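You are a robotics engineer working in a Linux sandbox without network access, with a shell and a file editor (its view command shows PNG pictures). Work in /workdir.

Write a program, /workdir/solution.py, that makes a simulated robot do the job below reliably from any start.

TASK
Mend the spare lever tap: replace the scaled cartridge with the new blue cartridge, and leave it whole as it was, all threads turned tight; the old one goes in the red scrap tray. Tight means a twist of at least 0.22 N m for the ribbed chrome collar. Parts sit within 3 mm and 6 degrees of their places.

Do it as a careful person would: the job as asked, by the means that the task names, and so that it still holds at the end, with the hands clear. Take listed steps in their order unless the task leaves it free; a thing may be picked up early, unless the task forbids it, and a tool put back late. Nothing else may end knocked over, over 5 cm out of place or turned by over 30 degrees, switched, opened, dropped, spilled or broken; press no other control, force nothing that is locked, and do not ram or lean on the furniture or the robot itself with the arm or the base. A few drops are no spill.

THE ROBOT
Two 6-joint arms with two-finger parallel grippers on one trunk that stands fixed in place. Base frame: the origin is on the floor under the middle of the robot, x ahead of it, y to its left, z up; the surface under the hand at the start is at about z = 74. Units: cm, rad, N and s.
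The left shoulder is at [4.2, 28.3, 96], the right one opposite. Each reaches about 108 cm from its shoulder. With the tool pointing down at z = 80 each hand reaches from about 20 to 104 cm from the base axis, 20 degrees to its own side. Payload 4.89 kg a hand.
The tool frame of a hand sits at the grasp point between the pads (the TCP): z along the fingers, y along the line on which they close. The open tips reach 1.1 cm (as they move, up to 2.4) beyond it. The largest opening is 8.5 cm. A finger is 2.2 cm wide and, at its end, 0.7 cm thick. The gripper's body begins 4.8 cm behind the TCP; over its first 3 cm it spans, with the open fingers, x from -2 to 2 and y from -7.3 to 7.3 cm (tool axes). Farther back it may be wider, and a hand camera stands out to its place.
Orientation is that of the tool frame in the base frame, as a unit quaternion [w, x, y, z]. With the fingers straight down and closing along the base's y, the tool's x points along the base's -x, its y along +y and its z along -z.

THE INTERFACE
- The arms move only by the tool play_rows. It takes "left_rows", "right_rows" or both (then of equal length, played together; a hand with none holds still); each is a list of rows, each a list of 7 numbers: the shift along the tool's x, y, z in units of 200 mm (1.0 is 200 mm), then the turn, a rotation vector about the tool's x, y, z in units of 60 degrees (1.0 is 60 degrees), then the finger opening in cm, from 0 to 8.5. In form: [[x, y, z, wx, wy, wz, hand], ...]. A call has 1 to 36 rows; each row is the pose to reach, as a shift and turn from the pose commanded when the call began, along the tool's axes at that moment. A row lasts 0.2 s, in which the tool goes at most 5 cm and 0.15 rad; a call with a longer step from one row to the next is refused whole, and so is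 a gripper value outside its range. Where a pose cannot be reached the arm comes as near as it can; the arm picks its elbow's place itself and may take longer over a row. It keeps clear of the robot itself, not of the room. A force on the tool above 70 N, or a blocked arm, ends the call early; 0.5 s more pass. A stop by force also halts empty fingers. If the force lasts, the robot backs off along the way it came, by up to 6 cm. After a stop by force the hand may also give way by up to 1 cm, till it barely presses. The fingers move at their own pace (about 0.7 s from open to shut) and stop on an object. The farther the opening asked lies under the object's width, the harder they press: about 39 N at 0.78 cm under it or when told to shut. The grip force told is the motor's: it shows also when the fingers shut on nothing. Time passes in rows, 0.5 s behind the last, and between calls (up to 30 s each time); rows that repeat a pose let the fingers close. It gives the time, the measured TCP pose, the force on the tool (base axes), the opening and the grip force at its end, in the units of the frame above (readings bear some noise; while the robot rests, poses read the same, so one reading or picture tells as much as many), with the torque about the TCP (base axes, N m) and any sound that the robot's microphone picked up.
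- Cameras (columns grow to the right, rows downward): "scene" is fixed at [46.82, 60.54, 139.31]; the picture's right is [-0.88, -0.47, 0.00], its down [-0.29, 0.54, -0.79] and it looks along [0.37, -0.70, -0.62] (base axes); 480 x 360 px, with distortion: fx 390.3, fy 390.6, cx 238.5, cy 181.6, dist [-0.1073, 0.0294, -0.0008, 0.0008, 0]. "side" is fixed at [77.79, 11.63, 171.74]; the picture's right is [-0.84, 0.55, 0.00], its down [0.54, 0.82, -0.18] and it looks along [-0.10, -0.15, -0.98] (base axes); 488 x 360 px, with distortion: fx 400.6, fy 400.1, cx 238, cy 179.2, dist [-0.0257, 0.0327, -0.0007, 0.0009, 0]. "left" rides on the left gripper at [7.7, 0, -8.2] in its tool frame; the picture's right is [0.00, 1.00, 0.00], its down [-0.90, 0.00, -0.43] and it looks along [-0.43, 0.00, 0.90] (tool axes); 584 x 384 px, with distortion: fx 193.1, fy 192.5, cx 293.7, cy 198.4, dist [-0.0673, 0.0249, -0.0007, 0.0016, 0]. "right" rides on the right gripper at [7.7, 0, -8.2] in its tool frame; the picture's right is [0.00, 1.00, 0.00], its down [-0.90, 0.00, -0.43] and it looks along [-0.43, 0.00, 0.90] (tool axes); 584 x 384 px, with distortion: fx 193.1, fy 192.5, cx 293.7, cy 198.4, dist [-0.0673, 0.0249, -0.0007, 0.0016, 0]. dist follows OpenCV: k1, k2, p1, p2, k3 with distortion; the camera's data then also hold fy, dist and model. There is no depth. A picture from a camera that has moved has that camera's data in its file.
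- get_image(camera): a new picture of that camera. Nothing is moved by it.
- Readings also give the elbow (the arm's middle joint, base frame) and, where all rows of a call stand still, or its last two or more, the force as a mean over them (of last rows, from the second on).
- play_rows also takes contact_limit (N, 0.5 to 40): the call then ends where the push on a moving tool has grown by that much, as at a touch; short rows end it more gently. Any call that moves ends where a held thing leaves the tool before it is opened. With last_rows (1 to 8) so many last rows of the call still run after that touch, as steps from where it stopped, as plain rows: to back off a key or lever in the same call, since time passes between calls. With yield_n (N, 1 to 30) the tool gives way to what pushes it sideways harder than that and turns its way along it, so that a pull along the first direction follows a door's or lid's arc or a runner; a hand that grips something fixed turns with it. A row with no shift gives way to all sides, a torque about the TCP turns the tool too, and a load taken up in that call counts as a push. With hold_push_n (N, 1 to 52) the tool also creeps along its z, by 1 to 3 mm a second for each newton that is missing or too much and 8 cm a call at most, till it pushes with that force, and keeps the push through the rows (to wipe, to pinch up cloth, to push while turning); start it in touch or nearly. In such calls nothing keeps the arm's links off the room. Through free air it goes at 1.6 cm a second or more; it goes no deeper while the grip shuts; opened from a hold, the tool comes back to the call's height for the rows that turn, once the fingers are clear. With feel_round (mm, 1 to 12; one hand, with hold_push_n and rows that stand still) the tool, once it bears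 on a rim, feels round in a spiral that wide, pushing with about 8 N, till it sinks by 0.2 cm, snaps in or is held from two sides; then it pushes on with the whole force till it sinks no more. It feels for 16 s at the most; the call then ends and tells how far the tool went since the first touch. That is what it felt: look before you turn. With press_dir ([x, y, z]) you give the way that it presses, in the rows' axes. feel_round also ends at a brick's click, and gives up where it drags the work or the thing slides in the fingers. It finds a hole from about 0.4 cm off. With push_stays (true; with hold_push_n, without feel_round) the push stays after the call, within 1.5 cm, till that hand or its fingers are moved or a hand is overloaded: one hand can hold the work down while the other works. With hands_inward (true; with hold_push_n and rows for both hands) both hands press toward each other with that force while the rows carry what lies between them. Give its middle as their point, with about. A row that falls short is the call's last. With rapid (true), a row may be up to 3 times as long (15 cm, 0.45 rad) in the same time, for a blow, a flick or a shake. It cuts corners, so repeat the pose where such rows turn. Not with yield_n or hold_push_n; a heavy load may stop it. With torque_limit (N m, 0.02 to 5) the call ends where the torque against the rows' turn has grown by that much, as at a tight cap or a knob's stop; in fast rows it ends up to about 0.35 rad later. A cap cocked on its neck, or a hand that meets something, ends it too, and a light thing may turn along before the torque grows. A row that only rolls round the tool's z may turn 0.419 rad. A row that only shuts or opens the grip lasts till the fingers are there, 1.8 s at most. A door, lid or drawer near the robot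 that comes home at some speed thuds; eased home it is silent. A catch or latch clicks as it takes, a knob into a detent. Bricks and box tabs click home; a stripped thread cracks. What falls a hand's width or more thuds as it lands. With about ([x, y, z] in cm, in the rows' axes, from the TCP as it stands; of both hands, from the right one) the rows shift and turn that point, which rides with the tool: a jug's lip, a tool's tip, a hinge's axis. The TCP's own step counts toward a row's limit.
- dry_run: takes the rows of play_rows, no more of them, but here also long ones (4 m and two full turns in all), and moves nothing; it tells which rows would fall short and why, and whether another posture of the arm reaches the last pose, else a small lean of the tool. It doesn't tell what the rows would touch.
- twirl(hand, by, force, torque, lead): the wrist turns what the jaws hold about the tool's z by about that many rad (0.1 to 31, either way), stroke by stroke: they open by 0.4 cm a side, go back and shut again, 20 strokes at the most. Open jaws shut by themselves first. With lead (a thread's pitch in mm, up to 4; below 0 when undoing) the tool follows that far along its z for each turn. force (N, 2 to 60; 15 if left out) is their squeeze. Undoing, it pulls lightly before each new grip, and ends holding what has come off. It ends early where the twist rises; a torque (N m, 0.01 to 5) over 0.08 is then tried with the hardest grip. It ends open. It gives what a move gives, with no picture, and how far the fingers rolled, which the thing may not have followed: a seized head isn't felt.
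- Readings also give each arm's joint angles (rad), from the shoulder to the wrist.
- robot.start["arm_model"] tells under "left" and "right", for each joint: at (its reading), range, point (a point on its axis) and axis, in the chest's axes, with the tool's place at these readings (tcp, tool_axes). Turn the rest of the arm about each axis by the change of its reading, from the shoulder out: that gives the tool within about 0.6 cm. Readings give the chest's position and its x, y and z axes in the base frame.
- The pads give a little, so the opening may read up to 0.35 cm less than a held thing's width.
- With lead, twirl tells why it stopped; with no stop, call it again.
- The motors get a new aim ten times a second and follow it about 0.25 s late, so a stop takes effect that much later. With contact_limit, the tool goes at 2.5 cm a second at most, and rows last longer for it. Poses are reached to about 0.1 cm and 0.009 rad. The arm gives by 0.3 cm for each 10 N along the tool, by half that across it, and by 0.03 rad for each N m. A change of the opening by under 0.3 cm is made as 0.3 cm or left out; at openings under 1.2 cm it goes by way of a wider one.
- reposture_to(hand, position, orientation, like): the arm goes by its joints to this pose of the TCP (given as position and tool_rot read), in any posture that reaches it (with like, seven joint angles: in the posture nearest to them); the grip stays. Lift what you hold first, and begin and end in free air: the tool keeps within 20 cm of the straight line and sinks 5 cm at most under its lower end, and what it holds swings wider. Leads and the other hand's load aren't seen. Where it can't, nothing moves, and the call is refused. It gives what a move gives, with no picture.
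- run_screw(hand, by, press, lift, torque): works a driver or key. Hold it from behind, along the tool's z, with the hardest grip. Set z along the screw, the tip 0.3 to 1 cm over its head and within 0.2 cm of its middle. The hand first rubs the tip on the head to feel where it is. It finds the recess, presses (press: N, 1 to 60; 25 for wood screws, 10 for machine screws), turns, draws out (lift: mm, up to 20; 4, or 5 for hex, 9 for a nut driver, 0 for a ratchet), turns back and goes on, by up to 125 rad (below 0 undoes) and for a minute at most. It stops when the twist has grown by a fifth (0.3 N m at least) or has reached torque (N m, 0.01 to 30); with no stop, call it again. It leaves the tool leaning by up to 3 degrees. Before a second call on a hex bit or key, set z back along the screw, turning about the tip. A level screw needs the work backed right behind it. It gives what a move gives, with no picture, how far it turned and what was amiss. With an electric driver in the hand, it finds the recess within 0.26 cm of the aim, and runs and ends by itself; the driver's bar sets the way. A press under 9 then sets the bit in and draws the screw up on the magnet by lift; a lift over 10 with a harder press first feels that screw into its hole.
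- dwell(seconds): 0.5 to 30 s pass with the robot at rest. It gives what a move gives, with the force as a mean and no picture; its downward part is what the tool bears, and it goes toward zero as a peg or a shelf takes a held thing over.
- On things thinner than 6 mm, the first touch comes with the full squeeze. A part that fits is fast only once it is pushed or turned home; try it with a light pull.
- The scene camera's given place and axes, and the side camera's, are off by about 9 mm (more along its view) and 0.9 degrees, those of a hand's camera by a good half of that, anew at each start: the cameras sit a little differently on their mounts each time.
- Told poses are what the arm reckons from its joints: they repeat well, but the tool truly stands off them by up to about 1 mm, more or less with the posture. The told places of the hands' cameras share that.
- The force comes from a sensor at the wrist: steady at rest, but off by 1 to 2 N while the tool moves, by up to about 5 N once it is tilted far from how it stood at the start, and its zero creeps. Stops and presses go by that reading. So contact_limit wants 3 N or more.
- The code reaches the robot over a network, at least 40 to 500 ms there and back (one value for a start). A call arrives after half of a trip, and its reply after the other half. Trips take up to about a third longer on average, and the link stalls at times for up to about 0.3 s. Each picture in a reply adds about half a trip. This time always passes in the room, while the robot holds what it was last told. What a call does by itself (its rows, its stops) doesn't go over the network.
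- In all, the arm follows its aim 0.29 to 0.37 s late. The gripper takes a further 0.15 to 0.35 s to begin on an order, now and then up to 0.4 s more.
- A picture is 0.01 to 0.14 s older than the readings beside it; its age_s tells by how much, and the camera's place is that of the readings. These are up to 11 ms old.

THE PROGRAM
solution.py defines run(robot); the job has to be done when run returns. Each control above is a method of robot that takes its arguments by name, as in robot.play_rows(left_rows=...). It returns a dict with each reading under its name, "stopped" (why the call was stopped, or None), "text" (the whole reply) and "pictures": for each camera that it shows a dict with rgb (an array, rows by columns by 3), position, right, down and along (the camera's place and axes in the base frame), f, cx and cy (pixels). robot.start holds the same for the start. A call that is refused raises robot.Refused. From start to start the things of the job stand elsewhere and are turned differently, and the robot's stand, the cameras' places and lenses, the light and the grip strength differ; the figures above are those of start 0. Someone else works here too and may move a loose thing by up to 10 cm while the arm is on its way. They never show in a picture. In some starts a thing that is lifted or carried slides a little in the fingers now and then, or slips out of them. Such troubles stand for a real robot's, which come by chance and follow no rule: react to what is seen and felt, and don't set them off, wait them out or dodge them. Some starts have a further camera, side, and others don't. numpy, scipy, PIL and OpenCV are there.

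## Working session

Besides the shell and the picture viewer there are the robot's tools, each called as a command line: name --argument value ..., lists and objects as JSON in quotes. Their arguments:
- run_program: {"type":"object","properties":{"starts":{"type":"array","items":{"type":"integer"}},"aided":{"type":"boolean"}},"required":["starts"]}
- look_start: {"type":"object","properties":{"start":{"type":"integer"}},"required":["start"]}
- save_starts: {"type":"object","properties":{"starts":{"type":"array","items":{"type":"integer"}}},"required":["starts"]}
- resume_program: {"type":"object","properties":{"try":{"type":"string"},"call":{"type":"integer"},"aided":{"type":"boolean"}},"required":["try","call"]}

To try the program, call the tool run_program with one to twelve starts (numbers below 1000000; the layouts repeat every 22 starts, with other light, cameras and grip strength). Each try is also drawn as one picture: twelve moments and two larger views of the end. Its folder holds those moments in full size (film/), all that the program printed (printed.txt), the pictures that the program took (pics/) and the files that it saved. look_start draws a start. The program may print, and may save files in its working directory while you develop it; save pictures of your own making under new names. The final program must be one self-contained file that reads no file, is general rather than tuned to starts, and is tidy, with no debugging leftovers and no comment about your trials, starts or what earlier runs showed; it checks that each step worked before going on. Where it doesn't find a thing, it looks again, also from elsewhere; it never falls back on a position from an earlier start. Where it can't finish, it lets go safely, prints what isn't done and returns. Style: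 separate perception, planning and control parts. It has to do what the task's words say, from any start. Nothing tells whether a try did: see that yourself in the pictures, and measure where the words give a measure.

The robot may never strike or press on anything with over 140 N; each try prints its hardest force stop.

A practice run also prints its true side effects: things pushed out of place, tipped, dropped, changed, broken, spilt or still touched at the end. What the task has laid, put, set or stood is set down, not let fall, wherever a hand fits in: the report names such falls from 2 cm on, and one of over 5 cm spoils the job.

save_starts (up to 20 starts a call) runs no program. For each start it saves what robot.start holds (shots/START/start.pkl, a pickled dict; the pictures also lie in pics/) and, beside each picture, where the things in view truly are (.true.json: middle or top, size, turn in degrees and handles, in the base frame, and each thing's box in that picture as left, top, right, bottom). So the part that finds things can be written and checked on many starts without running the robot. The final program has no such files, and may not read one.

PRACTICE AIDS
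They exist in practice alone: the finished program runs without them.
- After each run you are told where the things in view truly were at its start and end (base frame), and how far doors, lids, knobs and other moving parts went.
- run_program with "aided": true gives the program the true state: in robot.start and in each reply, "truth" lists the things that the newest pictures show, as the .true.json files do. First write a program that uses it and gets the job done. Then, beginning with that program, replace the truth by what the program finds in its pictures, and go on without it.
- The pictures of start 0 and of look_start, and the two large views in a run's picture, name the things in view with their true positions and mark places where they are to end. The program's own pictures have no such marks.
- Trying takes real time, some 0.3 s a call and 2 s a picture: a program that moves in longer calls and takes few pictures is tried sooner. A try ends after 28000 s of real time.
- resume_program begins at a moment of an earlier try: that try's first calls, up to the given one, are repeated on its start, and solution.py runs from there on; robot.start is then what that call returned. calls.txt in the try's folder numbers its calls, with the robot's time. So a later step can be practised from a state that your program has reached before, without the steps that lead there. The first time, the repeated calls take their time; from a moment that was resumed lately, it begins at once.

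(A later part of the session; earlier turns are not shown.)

```bash
cd /workdir && ls && wc -l src/* && cat mk.sh && cat src/a_head.py src/a_parts.py
```

```text
__pycache__
devlib.py
dims.py
ed.py
ex1.py
ex2.py
ex3.py
ex4.py
ex5.py
ex6.py
ex7.py
ex8.py
ex9.py
gold.py
gold18.pkl
gold19.pkl
hyp.pkl
lg.sh
lib.py
lint.py
mc.py
mk.sh
mkp.sh
mont.py
o0.txt
o1.txt
old
pics
pk.py
runs
shots
shp.py
solution.py
src
start0
t1.py
t10.py
t11.py
t12.py
t13.py
t14.py
t15.py
t2.py
t3.py
t4.py
t5.py
t6.py
t7.py
t8.py
t9.py
tfind.py
v
   124 src/a_head.py
   142 src/a_parts.py
   216 src/b_bench.py
   276 src/b_find.py
   249 src/b_shape.py
   101 src/b_view.py
   437 src/c_plan.py
   407 src/d_control.py
    84 src/debug.py
   437 src/e_job.py
   162 src/exdrop.py
    10 src/exloose.py
    13 src/exw.py
   191 src/proto.py
  2849 total
#!/bin/bash
# mk.sh [debug]
cd /workdir/src; python - "$@" <<'P'
import sys
parts=['a_head','a_parts','b_view','b_bench','b_shape','b_find','c_plan','d_control','e_job']+sys.argv[1:]
open('../solution.py','w').write('\n\n\n'.join(open(p+'.py').read().strip('\n') for p in parts)+'\n')
P
cd ..; python -m py_compile solution.py && wc -l solution.py; python lint.py "$@"
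"""Replace the cartridge of the spare lever tap.

Units are cm, rad, N and N m. Poses are 4 x 4 matrices. The frames of the tap and
of its parts have z up the tap's axis, x toward the spout and y toward the blue dot.
"""
import functools
import itertools
from collections import namedtuple

import cv2
import numpy as np
from scipy import ndimage
from scipy.optimize import least_squares
from scipy.sparse import csr_matrix
from scipy.sparse.csgraph import dijkstra
from scipy.spatial.transform import Rotation

rad = np.radians
UP = np.array([0.0, 0.0, 1.0])


class Trouble(Exception):
    """A step did not work."""


class Dropped(Trouble):
    """A part has left the jaws."""


# ============================================================================
# Geometry
# ============================================================================

def pose(position=(0, 0, 0), rotvec=(0, 0, 0)):
    T = np.eye(4)
    T[:3, :3] = Rotation.from_rotvec(rotvec).as_matrix()
    T[:3, 3] = position
    return T


def shift(x=0.0, y=0.0, z=0.0):
    T = np.eye(4)
    T[:3, 3] = x, y, z
    return T


def turn(x=0.0, y=0.0, z=0.0):
    return pose(rotvec=(x, y, z))


def motion_matrices(motions):
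    """Poses from many rows of a shift and a rotation vector."""
    motions, steps = np.asarray(motions, float), np.tile(np.eye(4), (len(motions), 1, 1))
    steps[:, :3, :3], steps[:, :3, 3] = Rotation.from_rotvec(motions[:, 3:]).as_matrix(), motions[:, :3]
    return steps


def raised(T, height):
    return shift(z=height) @ T


def placed(T, position):
    T = T.copy()
    T[:3, 3] = position
    return T


def inverse(T):
    return np.linalg.inv(T)


def apply(T, points):
    return np.asarray(points, float) @ T[:3, :3].T + T[:3, 3]


def unit(v):
    return v / np.linalg.norm(v, axis=-1, keepdims=True)


def wrap(angle):
    return (angle + np.pi) % (2 * np.pi) - np.pi


def rotvec_of(T):
    return Rotation.from_matrix(T[:3, :3]).as_rotvec()


def tilt_of(T):
    """Angle between a frame's z and the vertical."""
    return float(np.arccos(np.clip(T[2, 2], -1, 1)))


def lean_of(axis):
    """Rotation vector that takes the vertical to `axis` by the shortest way."""
    normal = np.cross(UP, axis)
    size = np.linalg.norm(normal)
    return normal / size * np.arctan2(size, axis[2]) if size > 1e-9 else np.array([np.pi * (axis[2] < 0), 0, 0])


def yaw_of(T):
    """Heading of a frame's x once the frame is stood upright."""
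    x = Rotation.from_rotvec(-lean_of(T[:3, 2])).apply(T[:3, 0])
    return float(np.arctan2(x[1], x[0]))


def gap(A, B):
    """Distance and angle between two poses."""
    D = inverse(A) @ B
    return float(np.linalg.norm(D[:3, 3])), float(np.linalg.norm(rotvec_of(D)))


FLIP = turn(x=np.pi)


def tool_pose(position, yaw, lean=(0, 0, 0)):
    """Fingers down with the hand's camera toward `yaw`, then leaned by a rotation vector."""
    return pose(position, lean) @ turn(z=yaw) @ FLIP


def finger_reach(opening):
    """How far the finger tips stand beyond the TCP."""
    return 1.1 + np.sqrt(5.715 ** 2 - (opening / 2 - 0.55) ** 2) - np.sqrt(5.715 ** 2 - 3.7 ** 2)


# ============================================================================
# The things of the job
# ============================================================================

LEVER, COLLAR, OLD, NEW = "lever", "collar", "old cartridge", "new cartridge"

TABLE_Z = 74.0
BOARD_Z = TABLE_Z + 1.1
BOARD_HALF = (13.45, 30.95)
TRAY_HALF, TRAY_RIM, TRAY_FLOOR = (5.0, 6.0), 2.2, 0.4
RING = 2.4, 0.0, 1.1

# The leaflet's stand, with room for its play, in the frame of the board's middle.
LEAFLET_FOOT = pose((-15.5, 0, -1.1), (0, rad(-25), 0))
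LEAFLET = (-1.5, -25.0, 0.0), (0.0, 25.0, 30.5)

# In the tap's frame, whose origin is on the board's face.
PLATE = (-5.0, -6.5, 0.0), (7.7, 6.5, 1.45)
SPOUT = (0.0, -1.2, 3.6), (11.0, 1.2, 6.5)
BODY = [(2.35, 0.0, 7.55), (2.1, 7.55, 8.5)]
BORE_TOP = 8.5
PLATE_DOTS = np.array([(0, -4.49, 1.48), (0, 4.49, 1.48)])
DOT_RADIUS = 0.85
SEAT = {OLD: 6.3, NEW: 6.3, COLLAR: 7.6, LEVER: 11.05}
SHORT_OF_SEAT = {OLD: 2.0, NEW: 2.0, COLLAR: 1.1, LEVER: 0.7}
THREAD_PITCH, THREAD_TURNS = 0.15, 3.0

# In the parts' own frames, whose origins are in the middle of their undersides.
CARTRIDGE = [(1.75, 0.0, 3.43), (1.3, 3.43, 4.6), (0.55, 4.6, 6.42)]
SECTIONS = {OLD: CARTRIDGE, NEW: CARTRIDGE, COLLAR: [(2.47, 0.0, 2.85)], LEVER: [(2.08, 0.0, 2.9)]}
WIDTH = {OLD: 3.5, NEW: 3.5, COLLAR: 4.94, LEVER: 4.15}
HANDLE = (0.0, -0.88, 2.1), (8.8, 0.88, 3.1)
NECK_DOTS = np.array([(0, -0.84, 4.61), (0, 0.84, 4.61)])
MIDDLE = {OLD: (0, 0, 1.9), NEW: (0, 0, 1.9), COLLAR: (0, 0, 1.45), LEVER: (0, 0, 1.55)}

# The ways in which each part can lie on a flat face, the upright one first.
ON_SIDE = pose((0, 0, 1.75), (0, np.pi / 2, 0))
RESTS = {
    OLD: [np.eye(4), ON_SIDE], NEW: [np.eye(4), ON_SIDE],
    COLLAR: [np.eye(4), raised(ON_SIDE, 0.72), pose((0, 0, 2.85), (np.pi, 0, 0))],
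    LEVER: [np.eye(4), *(pose((0, 0, 2.05), (0, rad(7), 0)) @ turn(x=side * np.pi / 2) for side in (-1, 1)),
            pose((0, 0, 3.1), (np.pi, 0, 0))]}

# Tints against the white table top: the logarithms of red over green and of blue over green.
BOARD_TINT, PLATE_TINT, TRAY_TINT = (-0.163, 0.015), (-0.08, 0.137), (0.7, 0.04)


class Solid:
    """A box, or the cylinder inside it, that takes up room."""

    def __init__(self, T, low, high, is_round=False):
        self.pose, self.frame = T, inverse(T)
        self.middle = (np.array(low, float) + high) / 2
        self.half = (np.array(high, float) - low) / 2
        self.is_round = is_round

    def distance(self, points):
        p = np.abs(apply(self.frame, points) - self.middle)
        if self.is_round:
            q = np.stack([np.hypot(p[..., 0], p[..., 1]) - self.half[0], p[..., 2] - self.half[2]], -1)
        else:
            q = p - self.half
        return np.linalg.norm(np.maximum(q, 0), axis=-1) + np.minimum(q.max(-1), 0)

    def corners(self, margin=0.0):
        angles = np.linspace(0, 2 * np.pi, 16, endpoint=False)
        around = np.column_stack([np.cos(angles), np.sin(angles)])
        around = around if self.is_round else around / np.abs(around).max(1, keepdims=True)
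        points = np.array([(x, y, z) for x, y in around for z in (-1, 1)])
        return apply(self.pose, self.middle + points * (self.half + margin))


def drum(T, radius, low, high):
    return Solid(T, (-radius, -radius, low), (radius, radius, high), True)


def part_solids(name, T):
    return [drum(T, *section) for section in SECTIONS[name]] + [Solid(T, *HANDLE)] * (name == LEVER)


def within(T, points, low, high):
    """Whether points lie over a rectangle in a frame's x-y plane."""
    local = apply(inverse(T), points)[..., :2]
    return np.all((local > low[:2]) & (local < high[:2]), -1)


class Bench:
    """What is known of the bench: the poses of the board, the tap, the tray, the ring and the parts."""

    def __init__(self):
        self.board = self.tap = self.tray = self.ring = None
        self.parts = {}

    def seat(self, name):
        return self.tap @ shift(z=SEAT[name])

    def move_tap(self, tap):
        """Note a new pose of the tap, which the parts on it follow."""
        for name in filter(self.is_on_tap, list(self.parts)):
            self.parts[name] = tap @ inverse(self.tap) @ self.parts[name]
        self.tap = tap

    def is_on_tap(self, name):
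        """Whether a part sits straight on the tap, at its seat or a little short of it."""
        if name not in self.parts:
            return False
        off = inverse(self.seat(name)) @ self.parts[name]
        return np.hypot(*off[:2, 3]) < 0.5 and -0.6 < off[2, 3] < SHORT_OF_SEAT[name] and tilt_of(off) < 0.15

    def solids(self, without=(), only=None):
        groups = {"floor": [Solid(shift(z=TABLE_Z), (-200, -200, -50), (200, 200, 0))]}
        if self.board is not None:
            groups["floor"].append(Solid(self.board, (*np.negative(BOARD_HALF), -2), (*BOARD_HALF, 0)))
            groups["leaflet"] = [Solid(self.board @ LEAFLET_FOOT, *LEAFLET)]
        if self.tap is not None:
            groups["plate"] = [Solid(self.tap, *PLATE)]
            groups["tap"] = [Solid(self.tap, *SPOUT), *(drum(self.tap, *section) for section in BODY)]
        if self.tray is not None:
            x, y = TRAY_HALF
            groups["floor"].append(Solid(self.tray, (-x, -y, 0), (x, y, TRAY_FLOOR)))
            groups["tray"] = [Solid(self.tray @ turn(z=quarter * np.pi / 2), (a - 0.3, -b, 0), (a, b, TRAY_RIM))
                              for quarter, (a, b) in enumerate(((x, y), (y, x)) * 2)]
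        if self.ring is not None:
            groups["ring"] = [drum(self.ring, *RING)]
        groups.update({name: part_solids(name, T) for name, T in self.parts.items()})
        return [solid for name in only or groups if name not in without for solid in groups[name]]

    def on_board(self, points, margin=0.0):
        half = np.subtract(BOARD_HALF, margin)
        return within(self.board, points, -half, half)

    def in_tray(self, points, margin=0.0):
        half = np.subtract(TRAY_HALF, margin)
        return within(self.tray, points, -half, half)

    def floor(self, points):
        """Height of the table, the board, the tray's floor or the tap's plate under the points."""
        height = np.where(self.on_board(points), BOARD_Z, TABLE_Z)
        height = np.where(self.in_tray(points), self.tray[2, 3] + TRAY_FLOOR, height)
        return np.where(within(self.tap, points, *PLATE), self.tap[2, 3] + PLATE[1][2], height)
```

```bash
cd /workdir && cat src/d_control.py
```

```text
# ============================================================================
# Control
# ============================================================================

class Arm:
    """Moves one arm to absolute poses and keeps its latest readings.

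    Its load, while it has one, is a part's name and the part's pose in the tool frame.
    """

    GIVE = np.array([0.028, 0.028, 0.056])

    def __init__(self, robot, side):
        self.robot = robot
        self.side = side
        self.kin = Kinematics(robot.start, side)
        self.zero, self.zero_torque = np.zeros(3), np.zeros(3)
        self.load = None
        self.read({**robot.start, "stopped": None})
        self.aim = self.pose.copy()
        self.opening = min(8.5, self.width)

    def read(self, reply):
        w, x, y, z = reply[self.side + "_tool_rot"]
        self.pose = pose(reply[self.side + "_position"], Rotation.from_quat([x, y, z, w]).as_rotvec())
        self.width = reply[self.side + "_width"]
        self.raw_force = np.array(reply[self.side + "_ft_force"])
        self.raw_torque = np.array(reply[self.side + "_wrist_torque"])
        self.stopped = reply["stopped"]
        self.lost_touch = "left the tool" in (self.stopped or "")
        if self.lost_touch:
            self.aim = self.pose.copy()
            if self.load:
                raise Dropped(f"the {self.load[0]} slipped out of the jaws")

    @property
    def position(self):
        return self.pose[:3, 3].copy()

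    @property
    def force(self):
        return self.raw_force - self.zero

    @property
    def torque(self):
        return self.raw_torque - self.zero_torque

    def settle(self, seconds=0.6):
        self.read(self.robot.dwell(seconds=seconds))

    def tare(self):
        """Take the wrist sensor's zero; the hand must touch nothing."""
        self.settle(1.0)
        self.zero, self.zero_torque = self.raw_force.copy(), self.raw_torque.copy()

    def resync(self):
        """Work out the commanded pose from the reached one and the load on the tool."""
        load = self.pose[:3, :3].T @ self.force
        self.aim = self.pose @ shift(*(-self.GIVE * load * (np.linalg.norm(load) > 2.5)))

    def play(self, poses, **options):
        """Go through the poses, one a row; returns False where the call was stopped."""
        for first in range(0, len(poses), 36):
            chunk = poses[first:first + 36]
            rows = []
            for T in chunk:
                D = inverse(self.aim) @ T
                rows.append([*map(float, D[:3, 3] / 20), *map(float, rotvec_of(D) / rad(60)), float(self.opening)])
            self.read(self.robot.play_rows(**{self.side + "_rows": rows}, **options))
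            if self.lost_touch:
                nearest = np.argmin([np.dot(gap(self.pose, T), (1, 15)) for T in chunk])
                return self.play(poses[first + nearest:], **options)
            self.aim = chunk[-1].copy()
            if self.stopped or "hold_push_n" in options:
                self.resync()
                return not self.stopped
        return True

    def line(self, goal, step=2.0, angle=0.13, rest=1, **options):
        return self.play(self.kin.between(self.aim, goal, step, angle) + [goal] * rest, **options)

    def glide(self, way, exact=False):
        """Follow closely spaced poses through free air, and make sure of the arrival."""
        poses, goal = [self.aim], way[-1]
        for T, following in zip(way, way[1:] + [None]):
            if following is None or np.any(np.array(gap(poses[-1], following)) > (2.1, 0.14)):
                poses += self.kin.between(poses[-1], T, 3.0, 0.14)
        arrived = self.play(poses[1:] + [goal])
        for _ in range(3):
            distance, angle = gap(self.pose, goal)
            if np.linalg.norm(self.force) > 12:
                self.resync()
                self.line(shift(*2 * unit(self.force)) @ self.pose)
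                raise Trouble(f"the {self.side} hand met something on its way to {goal[:3, 3].round(1)}")
            if not arrived or distance > 1.5 or angle > 0.1:
                self.aim = self.pose.copy()
                raise Trouble(f"the {self.side} hand did not get to {goal[:3, 3].round(1)}")
            if distance < (0.06 if exact else 0.2) and angle < (0.008 if exact else 0.015):
                return
            self.aim = self.pose.copy()
            arrived = self.line(goal)

    def roll(self, angle, rise=0.0, step=0.35, **options):
        """Turn about the tool's z (positive is clockwise from above) while rising."""
        count = int(np.ceil(abs(angle) / step))
        poses = [self.aim @ pose((0, 0, -rise * k / count), (0, 0, angle * k / count)) for k in range(1, count + 1)]
        return self.play(poses + poses[-1:], **options)

    def swing(self, point, angle, **options):
        """Turn clockwise about the vertical through a point."""
        angles = np.linspace(0, angle, 1 + int(np.ceil(abs(angle) / 0.1 + 1e-6)))[1:]
        poses = [pose(point, (0, 0, -a)) @ shift(*-point) @ self.aim for a in angles]
        return self.play(poses + poses[-1:], **options)

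    def touch(self, goal, limit=5.0, step=0.25):
        """Move toward the goal until something is met; returns True if it was."""
        return not self.line(goal, step=step, rest=0, contact_limit=limit)

    def press(self, force, rows=8, **options):
        """Push straight down with the given force."""
        down = [float(v) for v in -self.aim[2, :3]]
        self.play([self.aim] * rows, hold_push_n=force, press_dir=down, **options)

    def relax(self):
        """Take the load off what the hand has pressed or gripped."""
        for _ in range(3):
            if np.linalg.norm(self.force) > 3:
                self.resync()
                self.line(self.pose, rest=2)

    def tug(self, force):
        """Pull up in small steps at what the jaws hold; returns whether it bears the force, and then eases off."""
        start, before = self.position, self.aim
        while self.position[2] < start[2] + 0.5:
            self.line(raised(self.aim, 0.18), rest=2)
            if self.force[2] < -force:
                self.line(before)
                return True
        return False

    def fingers(self, opening):
        if abs(opening - self.opening) < 0.15:
            return
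        self.opening = opening
        self.play([self.aim] * 2)
        for _ in range(3):
            before = self.width
            if abs(before - opening) < 0.2:
                break
            self.settle(0.5)
            if abs(self.width - before) < 0.05:
                break

    def twirl(self, angle, **options):
        """Turn what the jaws hold stroke by stroke; returns whether the twist rose to the torque asked for."""
        self.read(self.robot.twirl(hand=self.side, by=angle, **options))
        self.aim = self.pose.copy()
        self.opening = min(8.5, self.width)
        return "torque" in (self.stopped or "")

    def picture(self):
        return self.robot.get_image(camera=self.side)["pictures"][self.side]


class Hand:
    """One arm with its camera and its planner: it looks for the parts, takes them and sets them down."""

    def __init__(self, arm, bench):
        self.arm, self.bench = arm, bench
        self.planner = Planner(arm.kin, bench)
        self.mount, self.white = np.eye(4), None
        self.lost = {}

    def go(self, goal, exact=False):
        way = self.planner.way(self.arm.aim, goal, self.arm.width, self.arm.load)
        if way is None:
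            raise Trouble(f"there is no clear way to {goal[:3, 3].round(1)}")
        self.arm.glide(way, exact)
        self.feel_load()

    def rise(self, height):
        self.arm.glide([raised(self.arm.aim, height)])

    def draw_back(self):
        """Draw the hand back along its fingers, as far as there is room."""
        for length in (6, 4, 2):
            tool = self.arm.aim @ shift(z=-length)
            if self.arm.kin.spare([tool]) > 0 and self.planner.room([tool], self.arm.width)[0] > 0.3:
                return self.arm.glide([tool])

    def look(self):
        picture = self.arm.picture()
        if self.white is None:
            self.white = table_tint(View(picture))
        view = View(picture, self.mount, self.white)
        view.hide_hand(self.arm.pose, self.arm.width)
        return view

    def look_at(self, target, distance, count):
        """Pictures of a point from several sides."""
        views = []
        for tool in self.planner.vantages(target, distance, count, self.arm.load):
            try:
                self.go(tool)
            except Dropped:
                raise
            except Trouble:
                continue
            if not self.arm.load:
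                self.arm.fingers(8.5)
            views.append(self.look())
        return views

    def lose(self, name, near):
        self.bench.parts.pop(name, None)
        self.lost[name] = near

    def note_drop(self):
        if self.arm.load:
            (name, held), self.arm.load = self.arm.load, None
            self.lose(name, (self.arm.pose @ held)[:3, 3])

    def take_stock(self, may_search):
        """After a mishap: see how the held part sits in the jaws, and find the lost ones again."""
        if self.arm.load:
            self.watch_load()
        for name in list(self.lost) if may_search else ():
            if self.arm.load:
                self.park()
            self.locate(name)

    def locate(self, name):
        """Search for a lost part: on the tap, about where it was last, then all over the bench."""
        bench, near = self.bench, self.lost[name]
        T = None
        if self.arm.position[2] < BOARD_Z + 12:
            self.draw_back()
        if np.linalg.norm(near[:2] - bench.tap[:2, 3]) < 5:
            T = find_on_tap(name, self.look_at(apply(bench.tap, (0, 0, 11)), 9, 3), bench)
        others = [(0, 16), (0, -16), (14, 0), (6, 32), (6, -32), (-10, 0)]
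        for target in [near * (1, 1, 0) + BOARD_Z * UP] + [apply(bench.board, (x, y, 0)) for x, y in others]:
            if T is None:
                T = self.search(name, self.look_at(target, 22, 3), target, 24)
        if T is None:
            raise Trouble(f"the {name} is nowhere to be seen")
        bench.parts[name] = T
        del self.lost[name]

    def search(self, name, views, target, reach):
        """Search pictures for a part, and make sure of it from close by; returns its pose or None."""
        T, share = find_loose(name, views, self.bench, target, reach) if views else (None, 0)
        if share < 0.3:
            return None
        place = apply(T, MIDDLE[name])
        self.bench.parts[name] = T
        try:
            close = self.look_at(place, 10, 3)
        finally:
            del self.bench.parts[name]
        T, share = find_loose(name, close + views[:2], self.bench, place, 6)
        return T if share > SURE else None

    def watch_tap(self, view):
        """Bring the tap's pose up to date from a picture; if it has gone from there, find it again."""
        hide_solids(view, self.bench.solids(("floor", "plate")))
        if self.arm.load:
            hide_solids(view, part_solids(self.arm.load[0], self.arm.pose @ self.arm.load[1]))
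        tap = follow_tap(view, self.bench.tap)
        if tap is None:
            tap = find_tap(self.look_at(self.bench.tap[:3, 3], 24, 4), self.bench.board)
            if tap is not None:
                self.bench.move_tap(tap)
            raise Trouble("the tap was not where it had been")
        self.bench.move_tap(tap)

    def watch(self, name):
        """Bring a part's pose up to date from a new picture, and return how it has moved."""
        view, before = self.look(), self.bench.parts[name]
        T, share = follow_part(name, view, self.bench)
        if share < SURE + 0.06:
            self.lose(name, before[:3, 3])
            raise Trouble(f"the {name} was not where it had been")
        self.bench.parts[name] = T
        if name != LEVER:
            T = T @ turn(z=-rotvec_of(inverse(before) @ T)[2])
        return T @ inverse(before)

    def feel_load(self):
        if self.arm.load and self.arm.width < self.grip_width - 0.4 * min(self.grip_width, 3):
            raise Dropped("the jaws have closed on nothing")

    def watch_load(self):
        """Bring the held part's place in the jaws up to date from a new picture, which is returned."""
        self.feel_load()
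        (name, held), view = self.arm.load, self.look()
        T, share = find_held(name, view, self.arm.pose, self.arm.pose @ held, self.bench.solids(("floor", "leaflet")))
        if share > 0.35:
            self.arm.load = name, inverse(self.arm.pose) @ T
        return view

    def line_up(self, tool):
        """Bring the jaws to the start of their way in to a grasp, and open them for a clear view."""
        self.go(tool @ shift(z=-Planner.APPROACH))
        if self.planner.room([self.arm.aim], 7.2)[0] > 0.5:
            self.arm.fingers(7.2)

    def grip(self, name, tool, width):
        """Go in along the fingers and shut them on a part; if it is not there as thought, it counts as lost."""
        arm, opening = self.arm, self.planner.opening(tool, name, width)
        arm.fingers(opening)
        arm.glide([tool @ shift(z=-Planner.APPROACH)], exact=True)
        arm.tare()
        if arm.touch(tool, 6, 0.5) and gap(arm.pose, tool)[0] > 0.35:
            problem = "the fingers met something on their way in"
        else:
            arm.fingers(0)
            if abs(arm.width - width) < 0.45:
                return
            problem = f"the jaws shut to {arm.width:.1f} cm instead of {width:.1f} cm"
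        self.planner.failed.append(tool)
        self.back_out(opening)
        self.lose(name, self.bench.parts[name][:3, 3])
        raise Trouble(problem)

    def take(self, name):
        """Note that the gripped part moves with the hand from now on."""
        self.arm.load = name, inverse(self.arm.pose) @ self.bench.parts.pop(name)
        self.grip_width = self.arm.width

    def pick(self, name, tool, width):
        self.line_up(tool)
        tool = self.watch(name) @ tool
        if self.planner.room([tool], opening_for(width, True), None, (name,))[0] < -0.1 or self.arm.kin.spare([tool]) < 0:
            raise Trouble(f"the {name} has shifted")
        self.grip(name, tool, width)
        self.take(name)
        self.lift()

    def lift(self):
        """Raise the held part clear of what it stood on or in."""
        arm, (name, held) = self.arm, self.arm.load
        if arm.touch(raised(arm.aim, self.planner.lift(arm.aim, arm.width, self.arm.load)), 14, 0.4):
            self.planner.failed.append(arm.pose)
            self.let_go(name)
            self.lose(name, (arm.pose @ held)[:3, 3])
            raise Trouble(f"the {name} did not come up")
        self.watch_load()

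    def back_out(self, opening):
        self.arm.fingers(opening)
        self.arm.line(self.arm.aim @ shift(z=-Planner.APPROACH), step=1.0)

    def let_go(self, name):
        """Open the jaws about a part and draw them back."""
        self.arm.load = None
        self.back_out(self.planner.opening(self.arm.aim, name, self.arm.width))

    def set_down(self, tool, rests_at=None):
        """Lower the held part till it bears, let go of it and see where it stays."""
        arm, (name, held) = self.arm, self.arm.load
        planned = tool @ held
        self.go(raised(tool, 1.5))
        self.watch_load()
        arm.tare()
        if not arm.touch(raised(tool, -1.0), 3.5, 0.2):
            self.rise(2)
            raise Trouble(f"the {name} met no floor")
        T = arm.pose @ self.arm.load[1]
        self.bench.parts[name] = raised(T, planned[2, 3] - T[2, 3]) if rests_at is None else rests_at
        self.let_go(name)
        self.watch(name)

    def turn_over(self, name):
        """Make one move toward standing a fallen or badly placed part on a free spot."""
        move = self.planner.turn_over(name)
        if move is None:
            self.lose(name, self.bench.parts[name][:3, 3])
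            raise Trouble(f"the {name} lies where it cannot be gripped")
        take_at, width, leave_at, rests_at = move
        self.pick(name, take_at, width)
        self.set_down(leave_at, rests_at)

    def park(self):
        name, held = self.arm.load
        tool = self.planner.parking(name, held, self.arm.aim)
        if tool is None or abs(self.grip_width - WIDTH[name]) > 1:
            tool = self.planner.right_below(self.arm.aim, name, held)
        self.set_down(tool)

    def stow(self, name):
        """See to it that a part that is off the tap stands upright on the board."""
        if self.arm.load:
            self.park()
        for _ in range(4):
            if self.planner.is_parked(name):
                return
            self.turn_over(name)
        raise Trouble(f"the {name} would not stand")

    def fetch(self, name):
        """End up holding a loose part in a grasp that suits its place."""
        for _ in range(4):
            tool = self.planner.fitting_grasp(name)
            if tool is not None:
                return self.pick(name, tool, WIDTH[name])
            self.turn_over(name)
        raise Trouble(f"the {name} cannot be taken the right way round")
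```

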